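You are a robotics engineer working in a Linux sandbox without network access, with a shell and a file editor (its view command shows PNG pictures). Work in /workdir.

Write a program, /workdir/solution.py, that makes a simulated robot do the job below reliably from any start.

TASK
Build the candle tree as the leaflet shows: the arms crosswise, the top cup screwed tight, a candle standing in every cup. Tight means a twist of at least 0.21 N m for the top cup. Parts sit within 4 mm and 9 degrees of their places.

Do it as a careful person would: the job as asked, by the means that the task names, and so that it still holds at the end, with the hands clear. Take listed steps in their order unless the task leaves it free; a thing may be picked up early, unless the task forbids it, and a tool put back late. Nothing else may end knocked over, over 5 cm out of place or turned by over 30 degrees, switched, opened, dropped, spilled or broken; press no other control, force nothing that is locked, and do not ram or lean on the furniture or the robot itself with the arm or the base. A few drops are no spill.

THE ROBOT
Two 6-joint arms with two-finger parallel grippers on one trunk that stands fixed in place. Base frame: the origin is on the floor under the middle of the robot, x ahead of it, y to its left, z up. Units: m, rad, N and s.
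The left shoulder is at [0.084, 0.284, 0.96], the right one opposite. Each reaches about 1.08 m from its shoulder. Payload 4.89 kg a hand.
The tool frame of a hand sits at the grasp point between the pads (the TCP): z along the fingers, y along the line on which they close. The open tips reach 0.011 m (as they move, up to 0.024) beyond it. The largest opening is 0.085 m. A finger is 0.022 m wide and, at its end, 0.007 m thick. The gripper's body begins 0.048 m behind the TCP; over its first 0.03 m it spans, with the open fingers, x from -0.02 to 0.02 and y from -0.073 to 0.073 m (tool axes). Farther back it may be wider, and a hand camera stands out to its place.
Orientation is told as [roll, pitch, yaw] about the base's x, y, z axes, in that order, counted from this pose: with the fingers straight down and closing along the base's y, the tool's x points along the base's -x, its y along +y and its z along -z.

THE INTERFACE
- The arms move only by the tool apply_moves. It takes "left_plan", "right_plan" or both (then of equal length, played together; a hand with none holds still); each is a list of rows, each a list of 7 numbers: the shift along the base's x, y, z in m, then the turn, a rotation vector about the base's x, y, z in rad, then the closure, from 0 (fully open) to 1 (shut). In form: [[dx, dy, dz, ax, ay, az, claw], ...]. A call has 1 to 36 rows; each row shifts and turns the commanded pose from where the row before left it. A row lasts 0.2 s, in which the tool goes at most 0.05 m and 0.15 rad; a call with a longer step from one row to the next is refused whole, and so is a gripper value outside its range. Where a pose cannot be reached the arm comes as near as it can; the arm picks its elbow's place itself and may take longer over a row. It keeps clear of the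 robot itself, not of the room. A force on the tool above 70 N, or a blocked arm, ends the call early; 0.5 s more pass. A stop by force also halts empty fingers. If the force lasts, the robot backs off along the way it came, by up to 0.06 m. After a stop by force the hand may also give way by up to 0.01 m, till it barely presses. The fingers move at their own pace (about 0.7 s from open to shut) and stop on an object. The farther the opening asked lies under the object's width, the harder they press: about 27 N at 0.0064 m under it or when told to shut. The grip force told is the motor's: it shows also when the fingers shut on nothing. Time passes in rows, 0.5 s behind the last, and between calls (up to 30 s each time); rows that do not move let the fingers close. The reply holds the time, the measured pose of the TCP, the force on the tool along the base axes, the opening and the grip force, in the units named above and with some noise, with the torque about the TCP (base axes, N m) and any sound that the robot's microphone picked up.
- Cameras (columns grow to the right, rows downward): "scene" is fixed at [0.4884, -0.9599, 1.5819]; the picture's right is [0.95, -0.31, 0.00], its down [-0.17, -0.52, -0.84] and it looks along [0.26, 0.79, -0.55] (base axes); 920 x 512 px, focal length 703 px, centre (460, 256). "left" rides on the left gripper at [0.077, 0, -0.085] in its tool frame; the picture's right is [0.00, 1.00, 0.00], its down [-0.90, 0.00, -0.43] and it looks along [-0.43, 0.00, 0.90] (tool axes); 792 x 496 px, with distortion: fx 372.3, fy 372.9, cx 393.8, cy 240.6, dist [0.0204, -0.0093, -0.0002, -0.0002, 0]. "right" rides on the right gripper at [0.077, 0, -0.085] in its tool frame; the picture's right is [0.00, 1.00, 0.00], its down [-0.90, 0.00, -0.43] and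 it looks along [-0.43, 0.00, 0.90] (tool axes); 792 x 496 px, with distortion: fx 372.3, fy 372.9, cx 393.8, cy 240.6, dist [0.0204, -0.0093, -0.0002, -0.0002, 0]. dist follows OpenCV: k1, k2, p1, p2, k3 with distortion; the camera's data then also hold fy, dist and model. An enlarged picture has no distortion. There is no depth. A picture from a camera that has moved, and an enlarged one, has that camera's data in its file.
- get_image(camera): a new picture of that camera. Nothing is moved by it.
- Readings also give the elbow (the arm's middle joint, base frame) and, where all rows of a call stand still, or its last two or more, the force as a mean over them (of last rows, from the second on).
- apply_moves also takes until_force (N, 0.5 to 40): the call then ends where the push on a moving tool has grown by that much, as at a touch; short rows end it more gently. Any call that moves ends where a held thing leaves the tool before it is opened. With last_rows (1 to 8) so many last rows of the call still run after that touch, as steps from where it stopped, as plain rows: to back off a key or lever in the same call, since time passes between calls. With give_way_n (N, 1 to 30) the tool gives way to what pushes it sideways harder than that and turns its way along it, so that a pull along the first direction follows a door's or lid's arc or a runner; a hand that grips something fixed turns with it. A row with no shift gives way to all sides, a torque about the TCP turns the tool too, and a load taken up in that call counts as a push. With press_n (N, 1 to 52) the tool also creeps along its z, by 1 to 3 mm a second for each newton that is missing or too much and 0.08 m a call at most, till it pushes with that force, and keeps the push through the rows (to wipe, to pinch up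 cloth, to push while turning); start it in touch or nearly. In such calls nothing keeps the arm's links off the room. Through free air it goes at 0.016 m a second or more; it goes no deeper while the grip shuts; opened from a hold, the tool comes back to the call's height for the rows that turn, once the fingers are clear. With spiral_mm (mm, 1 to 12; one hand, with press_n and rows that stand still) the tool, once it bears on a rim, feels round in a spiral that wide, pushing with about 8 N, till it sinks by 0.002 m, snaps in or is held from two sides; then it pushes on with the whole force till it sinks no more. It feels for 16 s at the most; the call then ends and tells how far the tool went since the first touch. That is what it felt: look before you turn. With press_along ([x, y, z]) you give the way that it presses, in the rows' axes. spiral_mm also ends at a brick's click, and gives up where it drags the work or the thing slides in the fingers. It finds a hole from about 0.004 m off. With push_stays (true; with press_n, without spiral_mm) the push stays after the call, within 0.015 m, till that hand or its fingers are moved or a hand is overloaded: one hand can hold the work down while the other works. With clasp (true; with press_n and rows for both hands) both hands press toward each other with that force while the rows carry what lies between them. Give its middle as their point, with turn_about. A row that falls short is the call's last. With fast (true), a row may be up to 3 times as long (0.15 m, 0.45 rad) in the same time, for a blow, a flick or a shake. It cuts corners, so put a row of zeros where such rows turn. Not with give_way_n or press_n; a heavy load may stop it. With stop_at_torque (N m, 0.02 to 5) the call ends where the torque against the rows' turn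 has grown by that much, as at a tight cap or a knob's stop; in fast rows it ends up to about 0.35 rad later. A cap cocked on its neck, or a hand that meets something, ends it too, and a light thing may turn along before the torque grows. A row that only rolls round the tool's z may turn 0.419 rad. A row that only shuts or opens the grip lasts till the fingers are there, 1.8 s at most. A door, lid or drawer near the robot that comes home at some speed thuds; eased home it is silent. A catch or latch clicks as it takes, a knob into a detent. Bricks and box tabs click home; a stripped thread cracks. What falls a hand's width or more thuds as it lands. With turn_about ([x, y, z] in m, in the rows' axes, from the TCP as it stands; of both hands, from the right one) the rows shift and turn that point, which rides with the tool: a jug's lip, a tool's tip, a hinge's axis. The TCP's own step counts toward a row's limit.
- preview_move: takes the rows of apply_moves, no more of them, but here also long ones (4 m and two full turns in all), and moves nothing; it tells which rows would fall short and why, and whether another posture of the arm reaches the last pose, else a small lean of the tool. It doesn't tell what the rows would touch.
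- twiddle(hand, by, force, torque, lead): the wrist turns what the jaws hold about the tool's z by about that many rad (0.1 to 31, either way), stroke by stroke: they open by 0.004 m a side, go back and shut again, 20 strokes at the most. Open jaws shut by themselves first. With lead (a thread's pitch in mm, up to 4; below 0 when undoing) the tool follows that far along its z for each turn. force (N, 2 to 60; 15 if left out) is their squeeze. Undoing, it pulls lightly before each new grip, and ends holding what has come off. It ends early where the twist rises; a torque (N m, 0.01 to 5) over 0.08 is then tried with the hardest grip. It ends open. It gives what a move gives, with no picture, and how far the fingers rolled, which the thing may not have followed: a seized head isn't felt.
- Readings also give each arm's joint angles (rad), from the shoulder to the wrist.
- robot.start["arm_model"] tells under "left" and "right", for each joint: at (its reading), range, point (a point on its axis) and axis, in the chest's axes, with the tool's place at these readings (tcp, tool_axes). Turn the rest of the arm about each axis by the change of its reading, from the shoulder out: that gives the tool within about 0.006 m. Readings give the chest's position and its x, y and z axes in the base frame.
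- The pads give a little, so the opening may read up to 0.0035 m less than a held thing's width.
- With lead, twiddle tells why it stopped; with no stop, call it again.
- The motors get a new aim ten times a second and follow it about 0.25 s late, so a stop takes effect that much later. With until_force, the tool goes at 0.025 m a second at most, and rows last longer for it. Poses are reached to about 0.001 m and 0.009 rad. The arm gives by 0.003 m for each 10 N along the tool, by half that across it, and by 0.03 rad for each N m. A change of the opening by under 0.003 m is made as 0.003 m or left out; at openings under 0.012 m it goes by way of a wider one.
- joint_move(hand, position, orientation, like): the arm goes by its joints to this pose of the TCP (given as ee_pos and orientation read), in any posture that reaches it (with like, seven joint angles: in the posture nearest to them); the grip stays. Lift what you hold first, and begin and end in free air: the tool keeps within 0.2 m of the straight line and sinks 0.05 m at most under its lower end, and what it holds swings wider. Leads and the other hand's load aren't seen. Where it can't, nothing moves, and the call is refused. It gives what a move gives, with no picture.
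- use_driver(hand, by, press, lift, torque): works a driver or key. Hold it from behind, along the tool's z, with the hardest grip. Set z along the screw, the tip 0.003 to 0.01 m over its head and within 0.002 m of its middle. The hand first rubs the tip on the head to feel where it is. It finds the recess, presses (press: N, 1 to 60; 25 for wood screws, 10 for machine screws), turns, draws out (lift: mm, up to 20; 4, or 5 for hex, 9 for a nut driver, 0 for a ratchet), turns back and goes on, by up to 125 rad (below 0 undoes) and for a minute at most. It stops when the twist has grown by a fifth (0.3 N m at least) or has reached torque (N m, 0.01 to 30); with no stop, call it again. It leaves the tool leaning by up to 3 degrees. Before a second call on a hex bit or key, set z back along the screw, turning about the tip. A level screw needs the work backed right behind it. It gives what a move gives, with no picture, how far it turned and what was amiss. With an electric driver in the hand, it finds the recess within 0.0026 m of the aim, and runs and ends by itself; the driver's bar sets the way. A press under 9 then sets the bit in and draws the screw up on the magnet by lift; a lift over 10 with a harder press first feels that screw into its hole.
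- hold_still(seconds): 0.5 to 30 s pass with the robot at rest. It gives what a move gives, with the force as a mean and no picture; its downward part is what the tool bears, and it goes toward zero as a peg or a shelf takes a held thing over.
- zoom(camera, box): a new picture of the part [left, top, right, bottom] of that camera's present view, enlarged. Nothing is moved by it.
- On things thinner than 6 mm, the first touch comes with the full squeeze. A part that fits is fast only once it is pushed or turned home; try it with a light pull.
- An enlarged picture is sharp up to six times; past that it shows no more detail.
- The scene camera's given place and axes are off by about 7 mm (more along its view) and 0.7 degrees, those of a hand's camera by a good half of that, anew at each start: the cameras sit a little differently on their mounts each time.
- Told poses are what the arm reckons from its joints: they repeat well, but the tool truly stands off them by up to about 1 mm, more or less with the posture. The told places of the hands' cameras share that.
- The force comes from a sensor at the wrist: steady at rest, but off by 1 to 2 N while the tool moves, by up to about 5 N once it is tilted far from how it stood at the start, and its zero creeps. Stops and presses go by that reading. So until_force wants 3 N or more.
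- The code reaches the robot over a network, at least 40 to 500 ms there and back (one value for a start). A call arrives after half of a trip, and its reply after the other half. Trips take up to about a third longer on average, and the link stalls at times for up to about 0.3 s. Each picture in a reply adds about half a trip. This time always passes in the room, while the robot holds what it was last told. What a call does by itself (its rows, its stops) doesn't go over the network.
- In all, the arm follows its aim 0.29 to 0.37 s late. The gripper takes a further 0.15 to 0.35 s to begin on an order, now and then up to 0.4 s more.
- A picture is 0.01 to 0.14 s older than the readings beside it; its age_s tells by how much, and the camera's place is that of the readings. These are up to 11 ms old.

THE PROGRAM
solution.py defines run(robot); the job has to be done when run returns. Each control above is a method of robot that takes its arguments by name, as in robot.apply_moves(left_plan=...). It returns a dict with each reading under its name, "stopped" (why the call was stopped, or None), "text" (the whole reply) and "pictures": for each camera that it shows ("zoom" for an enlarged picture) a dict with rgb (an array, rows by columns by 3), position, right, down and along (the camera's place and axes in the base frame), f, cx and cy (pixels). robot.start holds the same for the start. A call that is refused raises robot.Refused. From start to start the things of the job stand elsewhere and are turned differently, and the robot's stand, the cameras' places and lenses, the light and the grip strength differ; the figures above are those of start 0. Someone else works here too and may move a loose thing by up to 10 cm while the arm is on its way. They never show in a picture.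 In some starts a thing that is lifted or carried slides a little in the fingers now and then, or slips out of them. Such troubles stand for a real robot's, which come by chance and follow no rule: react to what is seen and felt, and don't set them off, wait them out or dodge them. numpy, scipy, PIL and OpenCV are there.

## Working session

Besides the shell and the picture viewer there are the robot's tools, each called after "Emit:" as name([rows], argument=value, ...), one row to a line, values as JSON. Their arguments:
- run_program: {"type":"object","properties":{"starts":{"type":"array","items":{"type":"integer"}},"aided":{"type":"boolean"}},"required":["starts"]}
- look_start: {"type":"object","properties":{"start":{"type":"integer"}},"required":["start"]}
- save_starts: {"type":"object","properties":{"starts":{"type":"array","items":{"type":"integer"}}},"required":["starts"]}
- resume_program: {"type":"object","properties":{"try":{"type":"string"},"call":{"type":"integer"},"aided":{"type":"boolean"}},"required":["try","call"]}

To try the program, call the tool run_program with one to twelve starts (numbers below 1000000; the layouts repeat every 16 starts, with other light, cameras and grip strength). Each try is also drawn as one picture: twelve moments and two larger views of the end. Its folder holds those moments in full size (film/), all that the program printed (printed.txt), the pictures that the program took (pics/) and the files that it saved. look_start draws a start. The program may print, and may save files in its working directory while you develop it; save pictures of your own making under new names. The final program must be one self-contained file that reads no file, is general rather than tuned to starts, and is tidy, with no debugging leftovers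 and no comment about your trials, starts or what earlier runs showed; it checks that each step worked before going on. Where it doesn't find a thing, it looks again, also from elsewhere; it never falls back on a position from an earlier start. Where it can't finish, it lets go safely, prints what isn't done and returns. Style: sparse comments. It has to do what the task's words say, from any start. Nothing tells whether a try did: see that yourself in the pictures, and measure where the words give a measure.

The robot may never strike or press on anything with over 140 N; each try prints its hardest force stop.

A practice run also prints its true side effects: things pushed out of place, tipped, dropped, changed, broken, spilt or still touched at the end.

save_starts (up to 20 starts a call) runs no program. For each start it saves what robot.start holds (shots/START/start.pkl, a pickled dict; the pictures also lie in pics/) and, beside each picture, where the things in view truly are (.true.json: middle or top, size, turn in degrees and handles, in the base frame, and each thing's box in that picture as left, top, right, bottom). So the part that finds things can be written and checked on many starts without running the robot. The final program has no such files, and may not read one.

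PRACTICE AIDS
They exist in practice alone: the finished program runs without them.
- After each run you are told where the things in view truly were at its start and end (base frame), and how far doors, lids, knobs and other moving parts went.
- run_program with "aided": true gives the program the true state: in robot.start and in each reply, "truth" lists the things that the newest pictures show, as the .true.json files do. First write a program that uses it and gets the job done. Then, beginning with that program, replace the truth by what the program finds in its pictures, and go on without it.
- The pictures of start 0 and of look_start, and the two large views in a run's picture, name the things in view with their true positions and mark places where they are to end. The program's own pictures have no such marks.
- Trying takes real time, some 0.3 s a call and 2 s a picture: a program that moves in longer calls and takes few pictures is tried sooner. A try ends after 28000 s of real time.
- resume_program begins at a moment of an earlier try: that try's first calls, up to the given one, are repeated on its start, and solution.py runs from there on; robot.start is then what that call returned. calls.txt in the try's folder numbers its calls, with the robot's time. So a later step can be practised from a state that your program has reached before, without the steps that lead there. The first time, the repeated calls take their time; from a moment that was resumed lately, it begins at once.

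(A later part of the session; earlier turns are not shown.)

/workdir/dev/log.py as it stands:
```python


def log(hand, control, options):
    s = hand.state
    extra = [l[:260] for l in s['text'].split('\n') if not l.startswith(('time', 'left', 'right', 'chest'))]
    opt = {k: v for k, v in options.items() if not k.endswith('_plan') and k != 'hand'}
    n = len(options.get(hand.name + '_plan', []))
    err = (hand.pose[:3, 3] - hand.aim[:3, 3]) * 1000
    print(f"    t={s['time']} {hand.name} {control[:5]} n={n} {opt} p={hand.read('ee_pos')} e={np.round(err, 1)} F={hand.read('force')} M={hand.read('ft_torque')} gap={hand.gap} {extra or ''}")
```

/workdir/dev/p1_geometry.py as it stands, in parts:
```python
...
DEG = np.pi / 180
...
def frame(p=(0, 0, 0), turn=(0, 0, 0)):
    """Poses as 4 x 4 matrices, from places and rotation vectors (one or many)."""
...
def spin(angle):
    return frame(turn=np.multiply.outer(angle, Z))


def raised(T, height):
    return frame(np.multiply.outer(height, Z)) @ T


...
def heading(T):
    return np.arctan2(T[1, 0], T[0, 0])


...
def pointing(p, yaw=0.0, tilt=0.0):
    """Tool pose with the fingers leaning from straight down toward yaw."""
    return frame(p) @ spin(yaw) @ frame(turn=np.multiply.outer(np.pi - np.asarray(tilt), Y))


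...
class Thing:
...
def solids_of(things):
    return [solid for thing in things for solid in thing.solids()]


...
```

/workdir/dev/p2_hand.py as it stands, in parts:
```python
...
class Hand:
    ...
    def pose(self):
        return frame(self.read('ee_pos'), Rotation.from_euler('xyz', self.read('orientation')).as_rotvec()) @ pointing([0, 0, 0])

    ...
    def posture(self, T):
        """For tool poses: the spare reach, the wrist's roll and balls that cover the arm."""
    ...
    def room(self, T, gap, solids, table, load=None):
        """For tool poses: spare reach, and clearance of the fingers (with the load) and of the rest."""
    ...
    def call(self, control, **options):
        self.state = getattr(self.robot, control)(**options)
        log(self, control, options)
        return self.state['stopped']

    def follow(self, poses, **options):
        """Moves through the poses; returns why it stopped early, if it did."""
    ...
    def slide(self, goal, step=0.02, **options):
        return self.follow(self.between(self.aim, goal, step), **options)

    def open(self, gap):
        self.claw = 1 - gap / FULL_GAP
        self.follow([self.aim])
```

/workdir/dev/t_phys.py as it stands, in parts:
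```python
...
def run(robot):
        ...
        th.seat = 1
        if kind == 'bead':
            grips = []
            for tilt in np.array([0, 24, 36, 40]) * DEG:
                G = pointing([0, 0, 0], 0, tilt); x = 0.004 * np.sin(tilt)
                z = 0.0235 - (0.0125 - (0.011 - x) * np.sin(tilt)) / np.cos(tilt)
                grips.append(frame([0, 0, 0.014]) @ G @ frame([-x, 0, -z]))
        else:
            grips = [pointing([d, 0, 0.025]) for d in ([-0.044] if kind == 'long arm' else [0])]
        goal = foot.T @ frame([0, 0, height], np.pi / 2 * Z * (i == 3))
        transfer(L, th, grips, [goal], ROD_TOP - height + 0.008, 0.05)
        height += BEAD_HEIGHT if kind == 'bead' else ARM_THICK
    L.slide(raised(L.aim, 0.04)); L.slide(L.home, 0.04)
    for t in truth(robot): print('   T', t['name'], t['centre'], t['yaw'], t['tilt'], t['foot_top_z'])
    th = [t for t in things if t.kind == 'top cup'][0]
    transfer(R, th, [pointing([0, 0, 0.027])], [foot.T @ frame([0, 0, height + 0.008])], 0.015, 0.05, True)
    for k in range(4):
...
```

Emit:
run_program(starts=[14], aided=true)

```text
start 14: the program crashed; ended at 32 s after 15 calls; force stops 0; side effects: none; picture: runs/007_start14/film.png
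truly, at the start (base frame, m): candle tree foot middle [0.716, 0.101, 0.822], turned 30.0 degrees; birch bead middle [0.89, 0.19, 0.754], turned 4.0 degrees; long arm middle [0.624, 0.341, 0.753], turned 84.0 degrees; birch bead middle [0.717, 0.361, 0.754], turned 143.0 degrees; medium arm middle [0.717, 0.514, 0.753], turned 101.0 degrees; birch bead middle [0.862, 0.473, 0.754], turned 114.0 degrees; short arm middle [0.871, 0.071, 0.753], turned -60.0 degrees; beeswax candle middle [0.802, -0.136, 0.788], turned -90.0 degrees; beeswax candle middle [0.802, -0.192, 0.788], turned -90.0 degrees; beeswax candle middle [0.802, -0.248, 0.788], turned -90.0 degrees; beeswax candle middle [0.802, -0.304, 0.788], turned -90.0 degrees; beeswax candle middle [0.858, -0.164, 0.788], turned -90.0 degrees; beeswax candle middle [0.858, -0.22, 0.788], turned -90.0 degrees; beeswax candle middle [0.858, -0.276, 0.788], turned -90.0 degrees; top cup middle [0.769, -0.03, 0.757], turned -5.0 degrees
truly, at the end (base frame, m): candle tree foot middle [0.716, 0.101, 0.822], turned 30.0 degrees; birch bead middle [0.717, 0.101, 0.786], turned 0.0 degrees; long arm middle [0.624, 0.341, 0.753], turned 84.0 degrees; birch bead middle [0.862, 0.473, 0.754], turned 114.0 degrees; short arm middle [0.871, 0.071, 0.753], turned -60.0 degrees; beeswax candle middle [0.802, -0.136, 0.788], turned -90.0 degrees; beeswax candle middle [0.802, -0.192, 0.788], turned -90.0 degrees; beeswax candle middle [0.802, -0.248, 0.788], turned -90.0 degrees; beeswax candle middle [0.802, -0.304, 0.788], turned -90.0 degrees; beeswax candle middle [0.858, -0.164, 0.788], turned -90.0 degrees; beeswax candle middle [0.858, -0.22, 0.788], turned -90.0 degrees; beeswax candle middle [0.858, -0.276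, 0.788], turned -90.0 degrees; top cup middle [0.769, -0.03, 0.757], turned -5.0 degrees; leaflet middle [1.088, -0.026, 0.873], turned -89.0 degrees
    t=2.1 left apply n=6 {} p=[0.4195 0.4195 1.0498] e=[-0.5 -0.5 -0.2] F=[ 0.5 -0.4 -0.1] M=[0.05 0.07 0.  ] gap=0.0853 
    t=4.5 right apply n=7 {} p=[ 0.4201 -0.4194  1.0493] e=[ 0.1  0.6 -0.7] F=[-0.1  0.3 -0.2] M=[-0.09 -0.01 -0.02] gap=0.0853 
bead score 0.022814390623154178 pick [0.883 0.191 0.767] 168.99999999999997 place [0.709 0.103 0.799] 165.0
    t=10.4 left apply n=20 {} p=[0.8826 0.1911 0.8269] e=[-0.3 -0.3  0.3] F=[ 0.2 -0.1 -0.1] M=[-0.01  0.03  0.03] gap=0.0504 
    t=12.7 left apply n=5 {} p=[0.8824 0.1914 0.7663] e=[-0.5  0.  -0.3] F=[ 0.   0.4 -0.5] M=[-0.09 -0.03 -0.01] gap=0.0504 
    t=14.8 left apply n=1 {} p=[0.8824 0.1914 0.7664] e=[-0.5  0.  -0.2] F=[-0.3  0.3 -0.6] M=[-0.06 -0.06  0.02] gap=0.0324 
    t=20.1 left apply n=22 {} p=[0.7087 0.1033 0.9392] e=[-0.4  0.4 -0.4] F=[-0.1  0.2 -0.1] M=[-0.04  0.02  0.01] gap=0.0324 
    t=27.5 left apply n=30 {'until_force': 4} p=[0.7092 0.1031 0.7982] e=[0.1 0.2 3.6] F=[0.3 0.2 0.2] M=[-0.06 -0.04 -0.01] gap=0.0324 ["stopped in row 30 (left hand): the force on the tool changed by as much as was asked; the commanded pose now lies on the row's line, as far along as the tool got"]
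   short of seat -0.37270811984790875
    t=29.4 left apply n=1 {} p=[0.7092 0.1031 0.7982] e=[0. 0. 0.] F=[-0.3  0.3 -0.1] M=[-0.06 -0.01  0.01] gap=0.05 
    t=31.9 left apply n=8 {} p=[0.7088 0.1034 0.9398] e=[-0.3  0.5  0.2] F=[-0.2 -0.2 -0.5] M=[ 0.   -0.05  0.03] gap=0.05 
long arm score -1.0 pick [0.619 0.297 0.765] -96.0 place [0.678 0.079 0.825] -150.0
Traceback (most recent call last):
  File "solution.py", line 343, in run
    transfer(L, th, grips, [goal], ROD_TOP - height + 0.008, 0.05)
    ~~~~~~~~^^^^^^^^^^^^^^^^^^^^^^^^^^^^^^^^^^^^^^^^^^^^^^^^^^^^^^
  File "solution.py", line 312, in transfer
    if s < -0.5: raise Trouble('no plan')
                 ^^^^^^^^^^^^^^^^^^^^^^^^
<run_path>.Trouble: no plan
```

```bash
cd /workdir; cat dev/p1_geometry.py dev/p2_hand.py dev/log.py > dev/core.py; cat > /tmp/t.py <<'EOF'
import sys, pickle, json; sys.path.insert(0,'/workdir/dev')
from core import *
class Rb: start=pickle.load(open('/workdir/shots/14/start.pkl','rb'))
h=Hand(Rb,'left')
foot=Thing('foot',frame([0.716,0.101,0.74],30*DEG*Z)); bead=Thing('bead',frame([0.716,0.101,0.772]))
G=pointing([-0.044,0,0.025])
for t in (0,np.pi):
    B=foot.T@frame([0,0,0.06])@spin(t)@G
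    P=raised(B,np.linspace(0,0.113,6))
    print(np.round(h.room(P,0.05,solids_of([foot,bead]),0.74),4), h.posture(P)[1])
    A=frame([0.624,0.341,0.74],84*DEG*Z)@spin(t)@G
    P=raised(A,np.linspace(0,0.06,3))
    print(np.round(h.room(P,0.05,solids_of([foot,bead,Thing('bead',frame([0.717,0.361,0.74]))]),0.74),4), h.posture(P)[1])
EOF
python3 /tmp/t.py
```

```text
[[ 0.2107  0.2062  0.201   0.195   0.1882  0.1807]
 [ 0.0286  0.0328  0.0328  0.0348  0.0373  0.0404]
 [-0.003   0.019   0.0263  0.0435  0.044   0.044 ]] [0.83675643 0.83675643 0.83675643 0.83675643 0.83675643 0.83675643]
[[0.1591 0.1631 0.1691]
 [0.0573 0.0716 0.0828]
 [0.044  0.044  0.044 ]] [1.44575271 1.44575271 1.44575271]
[[ 0.1613  0.1572  0.1524  0.1468  0.1405  0.1335]
 [ 0.0286  0.0328  0.0328  0.0348  0.0373  0.0404]
 [-0.003   0.019   0.0263  0.0435  0.044   0.044 ]] [-2.39221384 -2.39221384 -2.39221384 -2.39221384 -2.39221384 -2.39221384]
[[0.156  0.1601 0.166 ]
 [0.0291 0.0421 0.0604]
 [0.044  0.044  0.044 ]] [-1.85126627 -1.85126627 -1.85126627]
```

```bash
cd /workdir; sed -i 's/(\[-0.044\] if kind/([0.044] if kind/' dev/t_phys.py; cat dev/p1_geometry.py dev/p2_hand.py dev/log.py dev/t_phys.py > solution.py
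```

```text
(no output)
```

Emit:
run_program(starts=[14], aided=true)

```text
start 14: the program ran to its end; ended at 214 s after 95 calls; force stops 0; side effects: none; picture: runs/008_start14/film.png
truly, at the start (base frame, m): candle tree foot middle [0.716, 0.101, 0.822], turned 30.0 degrees; birch bead middle [0.89, 0.19, 0.754], turned 4.0 degrees; long arm middle [0.624, 0.341, 0.753], turned 84.0 degrees; birch bead middle [0.717, 0.361, 0.754], turned 143.0 degrees; medium arm middle [0.717, 0.514, 0.753], turned 101.0 degrees; birch bead middle [0.862, 0.473, 0.754], turned 114.0 degrees; short arm middle [0.871, 0.071, 0.753], turned -60.0 degrees; beeswax candle middle [0.802, -0.136, 0.788], turned -90.0 degrees; beeswax candle middle [0.802, -0.192, 0.788], turned -90.0 degrees; beeswax candle middle [0.802, -0.248, 0.788], turned -90.0 degrees; beeswax candle middle [0.802, -0.304, 0.788], turned -90.0 degrees; beeswax candle middle [0.858, -0.164, 0.788], turned -90.0 degrees; beeswax candle middle [0.858, -0.22, 0.788], turned -90.0 degrees; beeswax candle middle [0.858, -0.276, 0.788], turned -90.0 degrees; top cup middle [0.769, -0.03, 0.757], turned -5.0 degrees
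truly, at the end (base frame, m): candle tree foot middle [0.716, 0.101, 0.822], turned 30.0 degrees; birch bead middle [0.716, 0.101, 0.786], turned 0.0 degrees; long arm middle [0.717, 0.101, 0.813], turned 30.0 degrees; birch bead middle [0.716, 0.101, 0.826], turned 121.0 degrees; medium arm middle [0.716, 0.1, 0.853], turned -61.0 degrees; birch bead middle [0.716, 0.101, 0.866], turned 92.0 degrees; short arm middle [0.717, 0.101, 0.893], turned -150.0 degrees; beeswax candle middle [0.802, -0.136, 0.788], turned -90.0 degrees; beeswax candle middle [0.802, -0.192, 0.788], turned -90.0 degrees; beeswax candle middle [0.802, -0.248, 0.788], turned -90.0 degrees; beeswax candle middle [0.802, -0.304, 0.788], turned -90.0 degrees; beeswax candle middle [0.858, -0.164, 0.788], turned -90.0 degrees; beeswax candle middle [0.858, -0.22, 0.788], turned -90.0 degrees; beeswax candle middle [0.858, -0.276, 0.788], turned -90.0 degrees; top cup middle [0.773, 0.326, 0.756], turned -4.0 degrees; leaflet middle [1.088, -0.026, 0.873], turned -89.0 degrees
161, 0.1037, 0.9312]
right_orientation: [0.005, -0.003, 1.049]
right_force: [0.1, -0.1, 0.2]
right_mean force: [0.08, -0.06, 0.25]
right_ft_torque: [0.01, -0.02, -0.01]
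right_finger_gap: 0.0
right_grip_force: 18.6
right_joint angles: [0.511, 0.923, 0.0, 0.759, 1.682, 1.566, -0.538]
right_elbow: [0.3519, -0.2481, 1.217]
chest position: [0.0001, -0.0001, 0.96]
chest axes: [[1.0, 0.0, 0.0], [0.0, 1.0, 0.0], [0.0, 0.0, 1.0]]
fingers rolled: 0.0
strokes: 0
stopped: the jaws are shut, and hold nothing
   T {'name': 'candle tree foot', 'centre': [0.716, 0.101, 0.822], 'size': [0.12, 0.12, 0.165], 'yaw': 30.0, 'tilt': 0, 'foot_top_z': [0.74, 0.905]}
   T {'name': 'short arm', 'centre': [0.717, 0.101, 0.893], 'size': [0.148, 0.028, 0.027], 'yaw': -150.0, 'tilt': 0, 'foot_top_z': [0.88, 0.907]}
   T {'name': 'top cup', 'centre': [0.773, 0.326, 0.756], 'size': [0.032, 0.032, 0.035], 'yaw': -4.0, 'tilt': 90, 'foot_top_z': [0.738, 0.774]}
    t=213.2 right twidd n=0 {'by': 31, 'force': 15, 'torque': 0.3, 'lead': 1.0} p=[0.7161 0.1037 0.9312] e=[-0.1  0.9 -2.3] F=[ 0.  -0.2  0.2] M=[ 0.01 -0.03 -0.01] gap=0.0 ['fingers rolled: 0.0', 'strokes: 0', 'stopped: the jaws are shut, and hold nothing']
time: 213.2
left_ee_pos: [0.4202, 0.4199, 1.0505]
left_orientation: [-0.002, -0.002, -0.002]
left_force: [0.4, 0.1, 0.0]
left_mean force: [0.37, -0.09, 0.02]
left_ft_torque: [-0.03, 0.04, 0.0]
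left_finger_gap: 0.05
left_grip_force: 0.1
left_joint angles: [-0.384, -0.368, 0.0, 2.103, 1.735, 1.569, -0.386]
left_elbow: [-0.079, 0.3558, 1.3572]
right_ee_pos: [0.7161, 0.1037, 0.9312]
right_orientation: [0.005, -0.003, 1.049]
right_force: [0.0, -0.2, 0.2]
right_mean force: [0.06, -0.08, 0.26]
right_ft_torque: [0.01, -0.03, -0.01]
right_finger_gap: 0.0
right_grip_force: 18.5
right_joint angles: [0.511, 0.923, 0.0, 0.759, 1.682, 1.566, -0.538]
right_elbow: [0.3519, -0.2481, 1.217]
chest position: [0.0001, -0.0001, 0.96]
chest axes: [[1.0, 0.0, 0.0], [0.0, 1.0, 0.0], [0.0, 0.0, 1.0]]
fingers rolled: 0.0
strokes: 0
stopped: the jaws are shut, and hold nothing
   T {'name': 'candle tree foot', 'centre': [0.716, 0.101, 0.822], 'size': [0.12, 0.12, 0.165], 'yaw': 30.0, 'tilt': 0, 'foot_top_z': [0.74, 0.905]}
   T {'name': 'short arm', 'centre': [0.717, 0.101, 0.893], 'size': [0.148, 0.028, 0.027], 'yaw': -150.0, 'tilt': 0, 'foot_top_z': [0.88, 0.907]}
   T {'name': 'top cup', 'centre': [0.773, 0.326, 0.756], 'size': [0.032, 0.032, 0.035], 'yaw': -4.0, 'tilt': 90, 'foot_top_z': [0.738, 0.774]}
```

```bash
cd /workdir; grep -E "score|short of|until_force|twidd|^   T|right apply" runs/008_start14/printed.txt | cut -c1-260 | head -50; ls runs/008_start14/pics | tail -40 | tr '\n' ' '; grep -n -B3 -A3 twiddle runs/008_start14/calls.txt | head -20
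```

```text
    t=4.3 right apply n=7 {} p=[ 0.4199 -0.419   1.0496] e=[-0.1  1.  -0.4] F=[-0.6 -0.4  0.1] M=[-0.02 -0.09 -0.01] gap=0.0853 
bead score 0.022814390623154178 pick [0.883 0.191 0.767] 168.99999999999997 place [0.709 0.103 0.799] 165.0
    t=27.4 left apply n=30 {'until_force': 4} p=[0.7091 0.1033 0.798 ] e=[0.  0.4 3.4] F=[-0.1  0.   0.3] M=[-0.02 -0.03  0.04] gap=0.0324 ["stopped in row 30 (left hand): the force on the tool changed by as much as was asked; the commanded pose now lies on th
   short of seat -0.5727081198478867
long arm score 0.023799463661421442 pick [0.629 0.385 0.765] -96.0 place [0.754 0.123 0.825] -150.0
    t=55.0 left apply n=24 {'until_force': 4} p=[0.7545 0.1226 0.8266] e=[ 0.4 -0.4  5.6] F=[ 0.2  0.4 -1. ] M=[-0.05  0.    0.  ] gap=0.022 ["stopped in row 24 (left hand): the force on the tool changed by as much as was asked; the commanded pose now lies on 
   short of seat 1.5999999999999348
bead score 0.029949922862706133 pick [0.71  0.36  0.767] -172.00000000000003 place [0.709 0.103 0.839] 165.0
    t=80.1 left apply n=21 {'until_force': 4} p=[0.7102 0.1024 0.8392] e=[ 1.1 -0.5  4.6] F=[0.2 0.1 0.9] M=[-0.05  0.    0.  ] gap=0.032 ["stopped in row 21 (left hand): the force on the tool changed by as much as was asked; the commanded pose now lies on the
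   short of seat 0.6272918801520921
medium arm score 0.016441134883697056 pick [0.717 0.514 0.765] -79.0 place [0.716 0.101 0.865] 119.99999999999996
    t=107.1 left apply n=16 {'until_force': 4} p=[0.7169 0.1007 0.9018] e=[ 0.9 -0.3 40.8] F=[-0.7 -2.9 -1.6] M=[-0.04 -0.01 -0.01] gap=0.0281 ["stopped in row 10 (left hand): the force on the tool changed by as much as was asked; the commanded pose now lies o
   short of seat 36.800000000000054
bead score 0.029846876060945854 pick [0.862 0.473 0.765] -171.0 place [0.716 0.101 0.877] 165.0
    t=130.0 left apply n=14 {'until_force': 4} p=[0.7168 0.101  0.8772] e=[0.8 0.  4.2] F=[0.2 0.4 1.4] M=[-0.06  0.04  0.01] gap=0.0308 ["stopped in row 14 (left hand): the force on the tool changed by as much as was asked; the commanded pose now lies on the 
   short of seat 0.19999999999997797
short arm score 0.02530333691265667 pick [0.871 0.071 0.765] -59.99999999999999 place [0.716 0.101 0.905] -150.0
    t=154.0 left apply n=8 {'until_force': 4} p=[0.7158 0.1004 0.9077] e=[-0.2 -0.6  6.7] F=[-0.3 -0.1 -1.3] M=[-0.02  0.    0.  ] gap=0.0281 ["stopped in row 8 (left hand): the force on the tool changed by as much as was asked; the commanded pose now lies on 
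   short of seat 2.6999999999999247
   T candle tree foot [0.716, 0.101, 0.822] 30.0 0 [0.74, 0.905]
   T birch bead [0.716, 0.101, 0.786] 0.0 0 [0.772, 0.8]
   T long arm [0.717, 0.101, 0.813] 30.0 0 [0.8, 0.827]
   T birch bead [0.716, 0.101, 0.826] 122.0 0 [0.812, 0.84]
   T medium arm [0.716, 0.101, 0.853] -60.0 0 [0.84, 0.867]
   T birch bead [0.716, 0.101, 0.866] 93.0 0 [0.852, 0.88]
   T short arm [0.717, 0.101, 0.893] -150.0 0 [0.88, 0.907]
   T beeswax candle [0.802, -0.136, 0.788] -90.0 0 [0.746, 0.83]
   T beeswax candle [0.802, -0.192, 0.788] -90.0 0 [0.746, 0.83]
   T beeswax candle [0.802, -0.248, 0.788] -90.0 0 [0.746, 0.83]
   T beeswax candle [0.802, -0.304, 0.788] -90.0 0 [0.746, 0.83]
   T beeswax candle [0.858, -0.164, 0.788] -90.0 0 [0.746, 0.83]
   T beeswax candle [0.858, -0.22, 0.788] -90.0 0 [0.746, 0.83]
   T beeswax candle [0.858, -0.276, 0.788] -90.0 0 [0.746, 0.83]
   T top cup [0.769, -0.03, 0.757] -5.0 0 [0.74, 0.775]
top cup score 0.011990260403395896 pick [ 0.769 -0.03   0.767] -125.00000000000001 place [0.716 0.101 0.927] -150.0
    t=168.2 right apply n=21 {} p=[ 0.7685 -0.0277  0.8265] e=[-0.5  2.3 -0.5] F=[ 0.1 -0.1  0.4] M=[ 0.   -0.05  0.  ] gap=0.0504 
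    t=170.4 right apply n=4 {} p=[ 0.7691 -0.0274  0.7668] e=[ 0.1  2.6 -0.2] F=[-0.1 -0.6  0.4] M=[ 0.07 -0.02  0.01] gap=0.05 
    t=172.8 right apply n=1 {} p=[ 0.769  -0.0275  0.7668] e=[ 0.   2.5 -0.2] F=[ 0.  -0.1  0.5] M=[-0.01  0.    0.  ] gap=0.0316 
    t=177.9 right apply n=21 {} p=[0.7153 0.1023 0.9417] e=[-0.7  1.3 -0.3] F=[ 0.4  0.1 -0.5] M=[-0.02  0.04 -0.03] gap=0.0316 
    t=179.8 right apply n=4 {'until_force': 4} p=[0.7162 0.1028 0.9335] e=[ 0.2  1.8 10.5] F=[ 1.1 -0.3  0.4] M=[0. 0. 0.] gap=0.0316 ["stopped in row 4 (right hand): the force on the tool changed by as much as was asked; the commanded pose now lies on the row
   short of seat 6.49999999999995
    t=202.9 right twidd n=0 {'by': 31, 'force': 15, 'torque': 0.3, 'lead': 1.0} p=[0.7161 0.1037 0.9312] e=[-0.1  0.9 -2.3] F=[-0.1 -0.2  0.2] M=[ 0.03 -0.03 -0.01] gap=0.0 ['heard: thud', 'fingers rolled: 2.618', 'strokes: 2', 'stopped: the grip shut on nothi
   T {'name': 'candle tree foot', 'centre': [0.716, 0.101, 0.822], 'size': [0.12, 0.12, 0.165], 'yaw': 30.0, 'tilt': 0, 'foot_top_z': [0.74, 0.905]}
   T {'name': 'short arm', 'centre': [0.717, 0.101, 0.893], 'size': [0.148, 0.028, 0.027], 'yaw': -150.0, 'tilt': 0, 'foot_top_z': [0.88, 0.907]}
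   T {'name': 'top cup', 'centre': [0.773, 0.326, 0.756], 'size': [0.032, 0.032, 0.035], 'yaw': -4.0, 'tilt': 90, 'foot_top_z': [0.738, 0.774]}
    t=206.3 right twidd n=0 {'by': 31, 'force': 15, 'torque': 0.3, 'lead': 1.0} p=[0.7161 0.1037 0.9312] e=[-0.1  0.9 -2.3] F=[ 0.1 -0.1  0.4] M=[ 0.02  0.   -0.02] gap=0.0 ['fingers rolled: 0.0', 'strokes: 0', 'stopped: the jaws are shut, and hold nothing']
   T {'name': 'candle tree foot', 'centre': [0.716, 0.101, 0.822], 'size': [0.12, 0.12, 0.165], 'yaw': 30.0, 'tilt': 0, 'foot_top_z': [0.74, 0.905]}
   T {'name': 'short arm', 'centre': [0.717, 0.101, 0.893], 'size': [0.148, 0.028, 0.027], 'yaw': -150.0, 'tilt': 0, 'foot_top_z': [0.88, 0.907]}
   T {'name': 'top cup', 'centre': [0.773, 0.326, 0.756], 'size': [0.032, 0.032, 0.035], 'yaw': -4.0, 'tilt': 90, 'foot_top_z': [0.738, 0.774]}
    t=209.8 right twidd n=0 {'by': 31, 'force': 15, 'torque': 0.3, 'lead': 1.0} p=[0.7161 0.1037 0.9312] e=[-0.1  0.9 -2.3] F=[ 0.1 -0.1  0.2] M=[ 0.01 -0.02 -0.01] gap=0.0 ['fingers rolled: 0.0', 'strokes: 0', 'stopped: the jaws are shut, and hold nothing']
079_left.json 079_left.png 081_left.json 081_left.png 087_scene.json 087_scene.png 088_left.json 088_left.png 089_right.json 089_right.png 091_right.json 091_right.png 096_right.json 096_right.png 098_right.json 098_right.png 101_scene.json 101_scene.png 102_left.json 102_left.png 103_right.json 103_right.png 105_scene.json 105_scene.png 106_left.json 106_left.png 107_right.json 107_right.png 109_scene.json 109_scene.png 110_left.json 110_left.png 111_right.json 111_right.png 113_scene.json 113_scene.png 114_left.json 114_left.png 115_right.json 115_right.png 77-77 178.1 s get_image
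78-78 179.8 s apply_moves
79-79 180.0 s get_image
80:80 202.9 s twiddle
81-81 203.2 s get_image
82-82 203.5 s get_image
83-83 203.8 s get_image
84:84 206.3 s twiddle
85-85 206.6 s get_image
86-86 206.9 s get_image
87-87 207.2 s get_image
88:88 209.8 s twiddle
89-89 210.0 s get_image
90-90 210.3 s get_image
91-91 210.6 s get_image
92:92 213.2 s twiddle
93-93 213.4 s get_image
94-94 213.7 s get_image
95-95 214.0 s get_image
```

View /workdir/runs/008_start14/film.png

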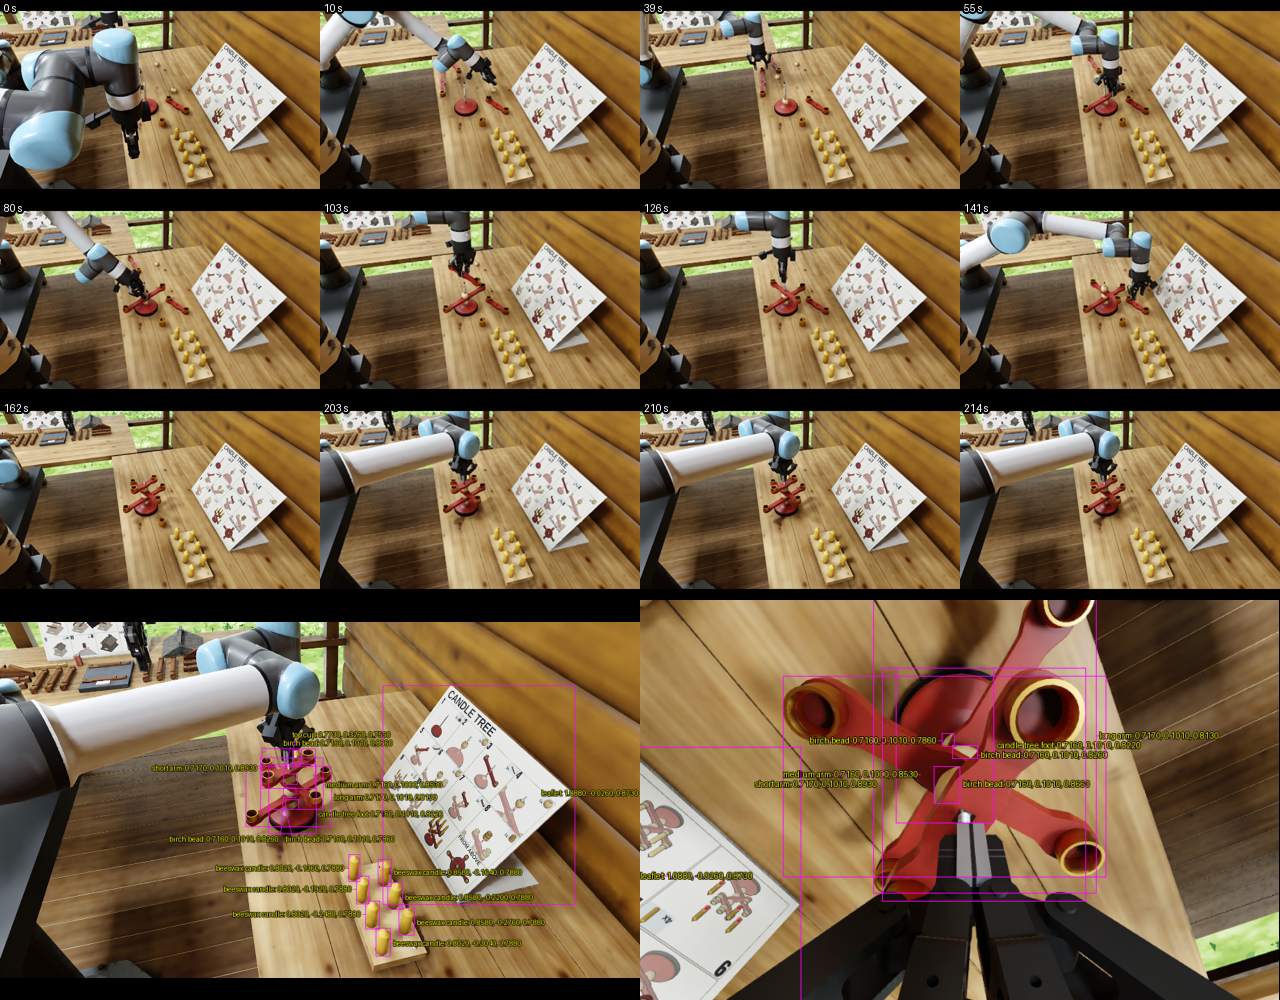

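```bash
cd /workdir; cat > dev/t_screw.py <<'EOF'


def show(robot):
    for t in robot.get_image(camera='scene').get('truth', []):
        if 'cup' in t['name'] or 'foot' in t['name'] or 'short' in t['name']: print('   T', t['name'], t['centre'], t['yaw'], t['tilt'], t['foot_top_z'])


def run(robot):
    R = Hand(robot, 'right'); R.claw = 1
    def servo(goal):
        R.slide(goal)
        for k in range(2):
            e = R.pose[:3, 3] - goal[:3, 3]
            R.slide(frame(-e) @ R.aim)
    print('roll', R.posture(R.aim[None])[1])
    goal = R.aim @ spin(-2.6 - R.posture(R.aim[None])[1][0]); goal[:3, 3] = [0.716, 0.101, 0.94]
    goal = pointing(goal[:3, 3], heading(goal) + np.pi)
    servo(goal)
    print('roll', R.posture(R.aim[None])[1])
    show(robot)
    R.slide(raised(R.aim, -0.02), 0.002, until_force=4)
    show(robot)
    for k in range(4):
        R.follow([R.aim @ spin(0.13 * (i + 1)) for i in range(10)], press_n=6, stop_at_torque=0.15)
        R.aim = R.pose
        show(robot)
    R.slide(raised(R.aim, 0.004), 0.001, until_force=4)
    show(robot)
EOF
cat dev/p1_geometry.py dev/p2_hand.py dev/log.py dev/t_screw.py > solution.py
```

```text
(no output)
```

Emit:
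resume_program(try="008_start14", call=76, aided=true)

```text
start 14: the program ran to its end; ended at 205 s after 16 calls; force stops 0; side effects: tree cup is still touched; picture: runs/009_start14/film.png
truly, at the start (base frame, m): candle tree foot middle [0.716, 0.101, 0.822], turned 30.0 degrees; birch bead middle [0.89, 0.19, 0.754], turned 4.0 degrees; long arm middle [0.624, 0.341, 0.753], turned 84.0 degrees; birch bead middle [0.717, 0.361, 0.754], turned 143.0 degrees; medium arm middle [0.717, 0.514, 0.753], turned 101.0 degrees; birch bead middle [0.862, 0.473, 0.754], turned 114.0 degrees; short arm middle [0.871, 0.071, 0.753], turned -60.0 degrees; beeswax candle middle [0.802, -0.136, 0.788], turned -90.0 degrees; beeswax candle middle [0.802, -0.192, 0.788], turned -90.0 degrees; beeswax candle middle [0.802, -0.248, 0.788], turned -90.0 degrees; beeswax candle middle [0.802, -0.304, 0.788], turned -90.0 degrees; beeswax candle middle [0.858, -0.164, 0.788], turned -90.0 degrees; beeswax candle middle [0.858, -0.22, 0.788], turned -90.0 degrees; beeswax candle middle [0.858, -0.276, 0.788], turned -90.0 degrees; top cup middle [0.769, -0.03, 0.757], turned -5.0 degrees
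truly, at the end (base frame, m): candle tree foot middle [0.716, 0.101, 0.822], turned 30.0 degrees; birch bead middle [0.716, 0.102, 0.786], turned 0.0 degrees; long arm middle [0.716, 0.101, 0.813], turned 30.0 degrees; birch bead middle [0.716, 0.101, 0.826], turned 122.0 degrees; medium arm middle [0.716, 0.101, 0.853], turned -60.0 degrees; birch bead middle [0.716, 0.101, 0.866], turned 93.0 degrees; short arm middle [0.716, 0.101, 0.893], turned -150.0 degrees; beeswax candle middle [0.802, -0.136, 0.788], turned -90.0 degrees; beeswax candle middle [0.802, -0.192, 0.788], turned -90.0 degrees; beeswax candle middle [0.802, -0.248, 0.788], turned -90.0 degrees; beeswax candle middle [0.802, -0.304, 0.788], turned -90.0 degrees; beeswax candle middle [0.858, -0.164, 0.788], turned -90.0 degrees; beeswax candle middle [0.858, -0.22, 0.788], turned -90.0 degrees; beeswax candle middle [0.858, -0.276, 0.788], turned -90.0 degrees; top cup middle [0.716, 0.101, 0.914], turned 176.0 degrees; leaflet middle [1.088, -0.026, 0.873], turned -89.0 degrees
 {} p=[0.7153 0.1012 0.94  ] e=[-0.9 -0.8 -1.2] F=[ 0.1 -0.2 -0.8] M=[ 0.    0.   -0.02] gap=0.0316 
roll [2.62872969]
   T candle tree foot [0.716, 0.101, 0.822] 30.0 0 [0.74, 0.905]
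   T short arm [0.717, 0.101, 0.893] -150.0 0 [0.88, 0.907]
   T top cup [0.716, 0.101, 0.928] 115.0 0 [0.911, 0.946]
    t=189.3 right apply n=11 {'until_force': 4} p=[0.7153 0.1009 0.9271] e=[-0.9 -1.1  5.9] F=[ 0.3 -0.3  0.6] M=[-0.01  0.06 -0.01] gap=0.0316 ["stopped in row 9 (right hand): the force on the tool changed by as much as was asked; the commanded pose now lies on the row's line, as far along as the tool got"]
   T candle tree foot [0.716, 0.101, 0.822] 30.0 0 [0.74, 0.905]
   T short arm [0.717, 0.101, 0.893] -150.0 0 [0.88, 0.907]
   T top cup [0.716, 0.101, 0.915] 115.0 0 [0.898, 0.933]
    t=192.5 right apply n=10 {'press_n': 6, 'stop_at_torque': 0.15} p=[0.7163 0.1024 0.9268] e=[ 1.   1.5 -0.3] F=[1.9 2.3 5.3] M=[0.07 0.06 0.02] gap=0.0316 
   T candle tree foot [0.716, 0.101, 0.822] 30.0 0 [0.74, 0.905]
   T short arm [0.716, 0.101, 0.893] -150.0 0 [0.88, 0.907]
   T top cup [0.716, 0.101, 0.915] 40.0 0 [0.898, 0.933]
    t=195.8 right apply n=10 {'press_n': 6, 'stop_at_torque': 0.15} p=[0.7177 0.1014 0.9269] e=[ 1.4 -1.   0.1] F=[5.9 1.8 4.7] M=[-0.15 -0.15  0.02] gap=0.0316 
   T candle tree foot [0.716, 0.101, 0.822] 30.0 0 [0.74, 0.905]
   T short arm [0.716, 0.1, 0.894] -150.0 0 [0.88, 0.907]
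   T top cup [0.716, 0.101, 0.915] -34.0 0 [0.897, 0.933]
    t=199.2 right apply n=10 {'press_n': 6, 'stop_at_torque': 0.15} p=[0.7176 0.0996 0.9262] e=[-0.1 -1.8 -0.7] F=[ 3.7 -3.2  4.2] M=[-0.1   0.08  0.02] gap=0.0316 
   T candle tree foot [0.716, 0.101, 0.822] 30.0 0 [0.74, 0.905]
   T short arm [0.716, 0.101, 0.893] -150.0 0 [0.88, 0.907]
   T top cup [0.716, 0.101, 0.915] -109.0 0 [0.897, 0.932]
    t=202.5 right apply n=10 {'press_n': 6, 'stop_at_torque': 0.15} p=[0.7158 0.0997 0.9259] e=[-1.8  0.1 -0.3] F=[ 0.1 -5.6  4.5] M=[-0.02  0.04  0.  ] gap=0.0316 
   T candle tree foot [0.716, 0.101, 0.822] 30.0 0 [0.74, 0.905]
   T short arm [0.716, 0.101, 0.894] -150.0 0 [0.88, 0.907]
   T top cup [0.716, 0.101, 0.914] 176.0 0 [0.897, 0.932]
    t=204.8 right apply n=5 {'until_force': 4} p=[0.7158 0.0997 0.9259] e=[ 0.  0. -4.] F=[-0.6 -3.7 -0.7] M=[-0.03 -0.02 -0.04] gap=0.0316 
   T candle tree foot [0.716, 0.101, 0.822] 30.0 0 [0.74, 0.905]
   T short arm [0.716, 0.101, 0.893] -150.0 0 [0.88, 0.907]
   T top cup [0.716, 0.101, 0.914] 176.0 0 [0.897, 0.932]
```

```bash
cd /workdir; tail -3 runs/009_start14/calls.txt; cat > dev/t_screw.py <<'EOF'


def show(robot):
    for t in robot.get_image(camera='scene').get('truth', []):
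        if 'cup' in t['name'] or 'foot' in t['name'] or 'short' in t['name']: print('   T', t['name'], t['centre'], t['yaw'], t['tilt'], t['foot_top_z'])


def run(robot):
    R = Hand(robot, 'right'); R.claw = 1
    R.open(0.045)
    goal = R.aim.copy(); goal[:3, 3] = [0.716, 0.101, 0.926]
    R.slide(goal)
    for k in range(3):
        R.call('twiddle', hand='right', by=31, force=15, torque=0.3, lead=1.0)
        print(R.state['text'].split('chest axes')[1])
        show(robot)
        if 'twist' in R.state['text']: break
    R.aim = R.pose; R.open(0)
    for k in range(14):
        R.follow([R.aim @ spin(0.02 * (i + 1)) for i in range(3)])
    show(robot)
EOF
cat dev/p1_geometry.py dev/p2_hand.py dev/log.py dev/t_screw.py > solution.py
```

```text
90 202.8 s get_image
91 204.8 s apply_moves
92 205.2 s get_image
```

Emit:
resume_program(try="009_start14", call=92, aided=true)

```text
start 14: the program ran to its end; ended at 403 s after 24 calls; force stops 0; side effects: tree cup is still touched; picture: runs/010_start14/film.png
truly, at the start (base frame, m): candle tree foot middle [0.716, 0.101, 0.822], turned 30.0 degrees; birch bead middle [0.89, 0.19, 0.754], turned 4.0 degrees; long arm middle [0.624, 0.341, 0.753], turned 84.0 degrees; birch bead middle [0.717, 0.361, 0.754], turned 143.0 degrees; medium arm middle [0.717, 0.514, 0.753], turned 101.0 degrees; birch bead middle [0.862, 0.473, 0.754], turned 114.0 degrees; short arm middle [0.871, 0.071, 0.753], turned -60.0 degrees; beeswax candle middle [0.802, -0.136, 0.788], turned -90.0 degrees; beeswax candle middle [0.802, -0.192, 0.788], turned -90.0 degrees; beeswax candle middle [0.802, -0.248, 0.788], turned -90.0 degrees; beeswax candle middle [0.802, -0.304, 0.788], turned -90.0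 degrees; beeswax candle middle [0.858, -0.164, 0.788], turned -90.0 degrees; beeswax candle middle [0.858, -0.22, 0.788], turned -90.0 degrees; beeswax candle middle [0.858, -0.276, 0.788], turned -90.0 degrees; top cup middle [0.769, -0.03, 0.757], turned -5.0 degrees
truly, at the end (base frame, m): candle tree foot middle [0.712, 0.1, 0.822], turned 13.0 degrees; birch bead middle [0.712, 0.1, 0.786], turned -18.0 degrees; long arm middle [0.712, 0.1, 0.813], turned 11.0 degrees; birch bead middle [0.712, 0.1, 0.826], turned 102.0 degrees; medium arm middle [0.712, 0.1, 0.853], turned -80.0 degrees; birch bead middle [0.712, 0.1, 0.866], turned 73.0 degrees; short arm middle [0.712, 0.1, 0.893], turned -170.0 degrees; beeswax candle middle [0.802, -0.136, 0.788], turned -90.0 degrees; beeswax candle middle [0.802, -0.192, 0.788], turned -90.0 degrees; beeswax candle middle [0.802, -0.248, 0.788], turned -90.0 degrees; beeswax candle middle [0.802, -0.304, 0.788], turned -90.0 degrees; beeswax candle middle [0.858, -0.164, 0.788], turned -90.0 degrees; beeswax candle middle [0.858, -0.22, 0.788], turned -90.0 degrees; beeswax candle middle [0.858, -0.276, 0.788], turned -90.0 degrees; top cup middle [0.712, 0.1, 0.909], turned 54.0 degrees; leaflet middle [1.088, -0.026, 0.873], turned -89.0 degrees
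lled: 3.159', 'strokes: 4', 'stopped: the twist at the wrist rose to the torque asked for']
: [[1.0, 0.0, 0.0], [0.0, 1.0, 0.0], [0.0, 0.0, 1.0]]
fingers rolled: 3.159
strokes: 4
stopped: the twist at the wrist rose to the torque asked for
   T candle tree foot [0.715, 0.099, 0.822] 16.0 0 [0.74, 0.905]
   T short arm [0.715, 0.099, 0.893] -165.0 0 [0.88, 0.907]
   T top cup [0.715, 0.099, 0.909] 60.0 0 [0.892, 0.927]
    t=381.8 right apply n=1 {} p=[0.7163 0.101  0.9209] e=[0. 0. 0.] F=[-0.1  0.   0.4] M=[ 0.01 -0.03 -0.03] gap=0.0316 
    t=383.2 right apply n=3 {} p=[0.7164 0.1008 0.9209] e=[ 0.1 -0.2  0. ] F=[ 0.5 -0.5  0.2] M=[0.01 0.04 0.29] gap=0.0316 
    t=384.8 right apply n=3 {} p=[0.7165 0.1008 0.9209] e=[ 0.2 -0.2  0. ] F=[ 0.4 -0.3  0.3] M=[-0.01 -0.01  0.35] gap=0.0316 
    t=386.2 right apply n=3 {} p=[0.7166 0.1007 0.9209] e=[ 0.3 -0.3  0. ] F=[0.7 0.2 0. ] M=[-0.07  0.02  0.37] gap=0.0316 
    t=387.7 right apply n=3 {} p=[0.7167 0.1006 0.9208] e=[ 0.4 -0.4 -0.1] F=[ 0.4 -0.3  0.1] M=[-0.01 -0.01  0.33] gap=0.032 
    t=389.2 right apply n=3 {} p=[0.7168 0.1006 0.9208] e=[ 0.5 -0.4 -0.1] F=[ 0.4 -0.1  0.3] M=[-0.03  0.01  0.25] gap=0.032 
    t=390.7 right apply n=3 {} p=[0.7171 0.1006 0.9204] e=[ 0.8 -0.4 -0.5] F=[ 3.4 -1.3 -0.1] M=[ 0.07 -0.06  0.15] gap=0.032 
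    t=392.2 right apply n=3 {} p=[0.717  0.1004 0.9205] e=[ 0.7 -0.6 -0.4] F=[ 2.5 -2.8  0.6] M=[-0.01 -0.05  0.12] gap=0.0316 
    t=393.7 right apply n=3 {} p=[0.717  0.1002 0.9205] e=[ 0.7 -0.8 -0.4] F=[ 2.2 -1.7  0.5] M=[-0.03  0.    0.15] gap=0.0316 
    t=395.2 right apply n=3 {} p=[0.7165 0.1004 0.9207] e=[ 0.2 -0.6 -0.2] F=[ 0.7 -4.1  0.7] M=[0.06 0.03 0.16] gap=0.0316 
    t=396.8 right apply n=3 {} p=[0.7169 0.1003 0.9207] e=[ 0.6 -0.7 -0.2] F=[ 2.6 -1.6  0.4] M=[ 0.05 -0.04  0.23] gap=0.0316 
    t=398.3 right apply n=3 {} p=[0.7162 0.1008 0.9207] e=[-0.1 -0.2 -0.2] F=[-0.5 -3.1  0.9] M=[ 0.   -0.06  0.33] gap=0.0316 
    t=399.8 right apply n=3 {} p=[0.7164 0.1006 0.9206] e=[ 0.1 -0.4 -0.3] F=[ 0.9 -0.7  0.1] M=[ 0.05 -0.08  0.28] gap=0.0316 
    t=401.2 right apply n=3 {} p=[0.7167 0.1004 0.9206] e=[ 0.4 -0.6 -0.3] F=[ 0.3 -1.3  0.2] M=[-0.14 -0.05  0.29] gap=0.0316 
    t=402.8 right apply n=3 {} p=[0.7166 0.1005 0.9206] e=[ 0.3 -0.5 -0.3] F=[-0.4 -0.8  0.3] M=[-0.03 -0.05  0.36] gap=0.0316 
   T candle tree foot [0.712, 0.1, 0.822] 13.0 0 [0.74, 0.905]
   T short arm [0.712, 0.1, 0.893] -170.0 0 [0.88, 0.907]
   T top cup [0.712, 0.1, 0.909] 54.0 0 [0.892, 0.927]
```

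```bash
cd /workdir; cat $(ls -d runs/* | tail -1)/printed.txt | cut -c1-400
```

```text
    t=208.1 right apply n=1 {} p=[0.715  0.1012 0.9234] e=[-0.8  1.5  0. ] F=[0.3 0.  0.3] M=[ 0.01  0.03 -0.02] gap=0.0452 
    t=209.2 right apply n=1 {} p=[0.7154 0.1027 0.9263] e=[-0.6  1.7  0.3] F=[0.6 0.  0. ] M=[ 0.    0.08 -0.02] gap=0.0452 
    t=275.4 right twidd n=0 {'by': 31, 'force': 15, 'torque': 0.3, 'lead': 1.0} p=[0.716  0.101  0.9241] e=[ 0.   0.  -1.9] F=[0.1 0.3 0.6] M=[-0.04  0.02 -0.02] gap=0.048 ['fingers rolled: 15.708', 'strokes: 6']
: [[1.0, 0.0, 0.0], [0.0, 1.0, 0.0], [0.0, 0.0, 1.0]]
fingers rolled: 15.708
strokes: 6
   T candle tree foot [0.716, 0.101, 0.822] 30.0 0 [0.74, 0.905]
   T short arm [0.716, 0.101, 0.893] -150.0 0 [0.88, 0.907]
   T top cup [0.716, 0.101, 0.912] -3.0 0 [0.894, 0.929]
    t=342.4 right twidd n=0 {'by': 31, 'force': 15, 'torque': 0.3, 'lead': 1.0} p=[0.7163 0.1009 0.9212] e=[ 0.3 -0.1 -4.8] F=[-0.2 -0.4 -0.1] M=[ 0.03 -0.03 -0.01] gap=0.0476 ['fingers rolled: 15.708', 'strokes: 6']
: [[1.0, 0.0, 0.0], [0.0, 1.0, 0.0], [0.0, 0.0, 1.0]]
fingers rolled: 15.708
strokes: 6
   T candle tree foot [0.716, 0.101, 0.822] 30.0 0 [0.74, 0.905]
   T short arm [0.716, 0.101, 0.893] -150.0 0 [0.88, 0.907]
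   T top cup [0.716, 0.101, 0.909] 175.0 0 [0.892, 0.927]
    t=379.7 right twidd n=0 {'by': 31, 'force': 15, 'torque': 0.3, 'lead': 1.0} p=[0.7163 0.101  0.9209] e=[ 0.3  0.  -5.1] F=[-0.4  0.1  0.1] M=[-0.03 -0.06 -0.02] gap=0.0476 ['fingers rolled: 3.159', 'strokes: 4', 'stopped: the twist at the wrist rose to the torque asked for']
: [[1.0, 0.0, 0.0], [0.0, 1.0, 0.0], [0.0, 0.0, 1.0]]
fingers rolled: 3.159
strokes: 4
stopped: the twist at the wrist rose to the torque asked for
   T candle tree foot [0.715, 0.099, 0.822] 16.0 0 [0.74, 0.905]
   T short arm [0.715, 0.099, 0.893] -165.0 0 [0.88, 0.907]
   T top cup [0.715, 0.099, 0.909] 60.0 0 [0.892, 0.927]
    t=381.8 right apply n=1 {} p=[0.7163 0.101  0.9209] e=[0. 0. 0.] F=[-0.1  0.   0.4] M=[ 0.01 -0.03 -0.03] gap=0.0316 
    t=383.2 right apply n=3 {} p=[0.7164 0.1008 0.9209] e=[ 0.1 -0.2  0. ] F=[ 0.5 -0.5  0.2] M=[0.01 0.04 0.29] gap=0.0316 
    t=384.8 right apply n=3 {} p=[0.7165 0.1008 0.9209] e=[ 0.2 -0.2  0. ] F=[ 0.4 -0.3  0.3] M=[-0.01 -0.01  0.35] gap=0.0316 
    t=386.2 right apply n=3 {} p=[0.7166 0.1007 0.9209] e=[ 0.3 -0.3  0. ] F=[0.7 0.2 0. ] M=[-0.07  0.02  0.37] gap=0.0316 
    t=387.7 right apply n=3 {} p=[0.7167 0.1006 0.9208] e=[ 0.4 -0.4 -0.1] F=[ 0.4 -0.3  0.1] M=[-0.01 -0.01  0.33] gap=0.032 
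    t=389.2 right apply n=3 {} p=[0.7168 0.1006 0.9208] e=[ 0.5 -0.4 -0.1] F=[ 0.4 -0.1  0.3] M=[-0.03  0.01  0.25] gap=0.032 
    t=390.7 right apply n=3 {} p=[0.7171 0.1006 0.9204] e=[ 0.8 -0.4 -0.5] F=[ 3.4 -1.3 -0.1] M=[ 0.07 -0.06  0.15] gap=0.032 
    t=392.2 right apply n=3 {} p=[0.717  0.1004 0.9205] e=[ 0.7 -0.6 -0.4] F=[ 2.5 -2.8  0.6] M=[-0.01 -0.05  0.12] gap=0.0316 
    t=393.7 right apply n=3 {} p=[0.717  0.1002 0.9205] e=[ 0.7 -0.8 -0.4] F=[ 2.2 -1.7  0.5] M=[-0.03  0.    0.15] gap=0.0316 
    t=395.2 right apply n=3 {} p=[0.7165 0.1004 0.9207] e=[ 0.2 -0.6 -0.2] F=[ 0.7 -4.1  0.7] M=[0.06 0.03 0.16] gap=0.0316 
    t=396.8 right apply n=3 {} p=[0.7169 0.1003 0.9207] e=[ 0.6 -0.7 -0.2] F=[ 2.6 -1.6  0.4] M=[ 0.05 -0.04  0.23] gap=0.0316 
    t=398.3 right apply n=3 {} p=[0.7162 0.1008 0.9207] e=[-0.1 -0.2 -0.2] F=[-0.5 -3.1  0.9] M=[ 0.   -0.06  0.33] gap=0.0316 
    t=399.8 right apply n=3 {} p=[0.7164 0.1006 0.9206] e=[ 0.1 -0.4 -0.3] F=[ 0.9 -0.7  0.1] M=[ 0.05 -0.08  0.28] gap=0.0316 
    t=401.2 right apply n=3 {} p=[0.7167 0.1004 0.9206] e=[ 0.4 -0.6 -0.3] F=[ 0.3 -1.3  0.2] M=[-0.14 -0.05  0.29] gap=0.0316 
    t=402.8 right apply n=3 {} p=[0.7166 0.1005 0.9206] e=[ 0.3 -0.5 -0.3] F=[-0.4 -0.8  0.3] M=[-0.03 -0.05  0.36] gap=0.0316 
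   T candle tree foot [0.712, 0.1, 0.822] 13.0 0 [0.74, 0.905]
   T short arm [0.712, 0.1, 0.893] -170.0 0 [0.88, 0.907]
   T top cup [0.712, 0.1, 0.909] 54.0 0 [0.892, 0.927]
```

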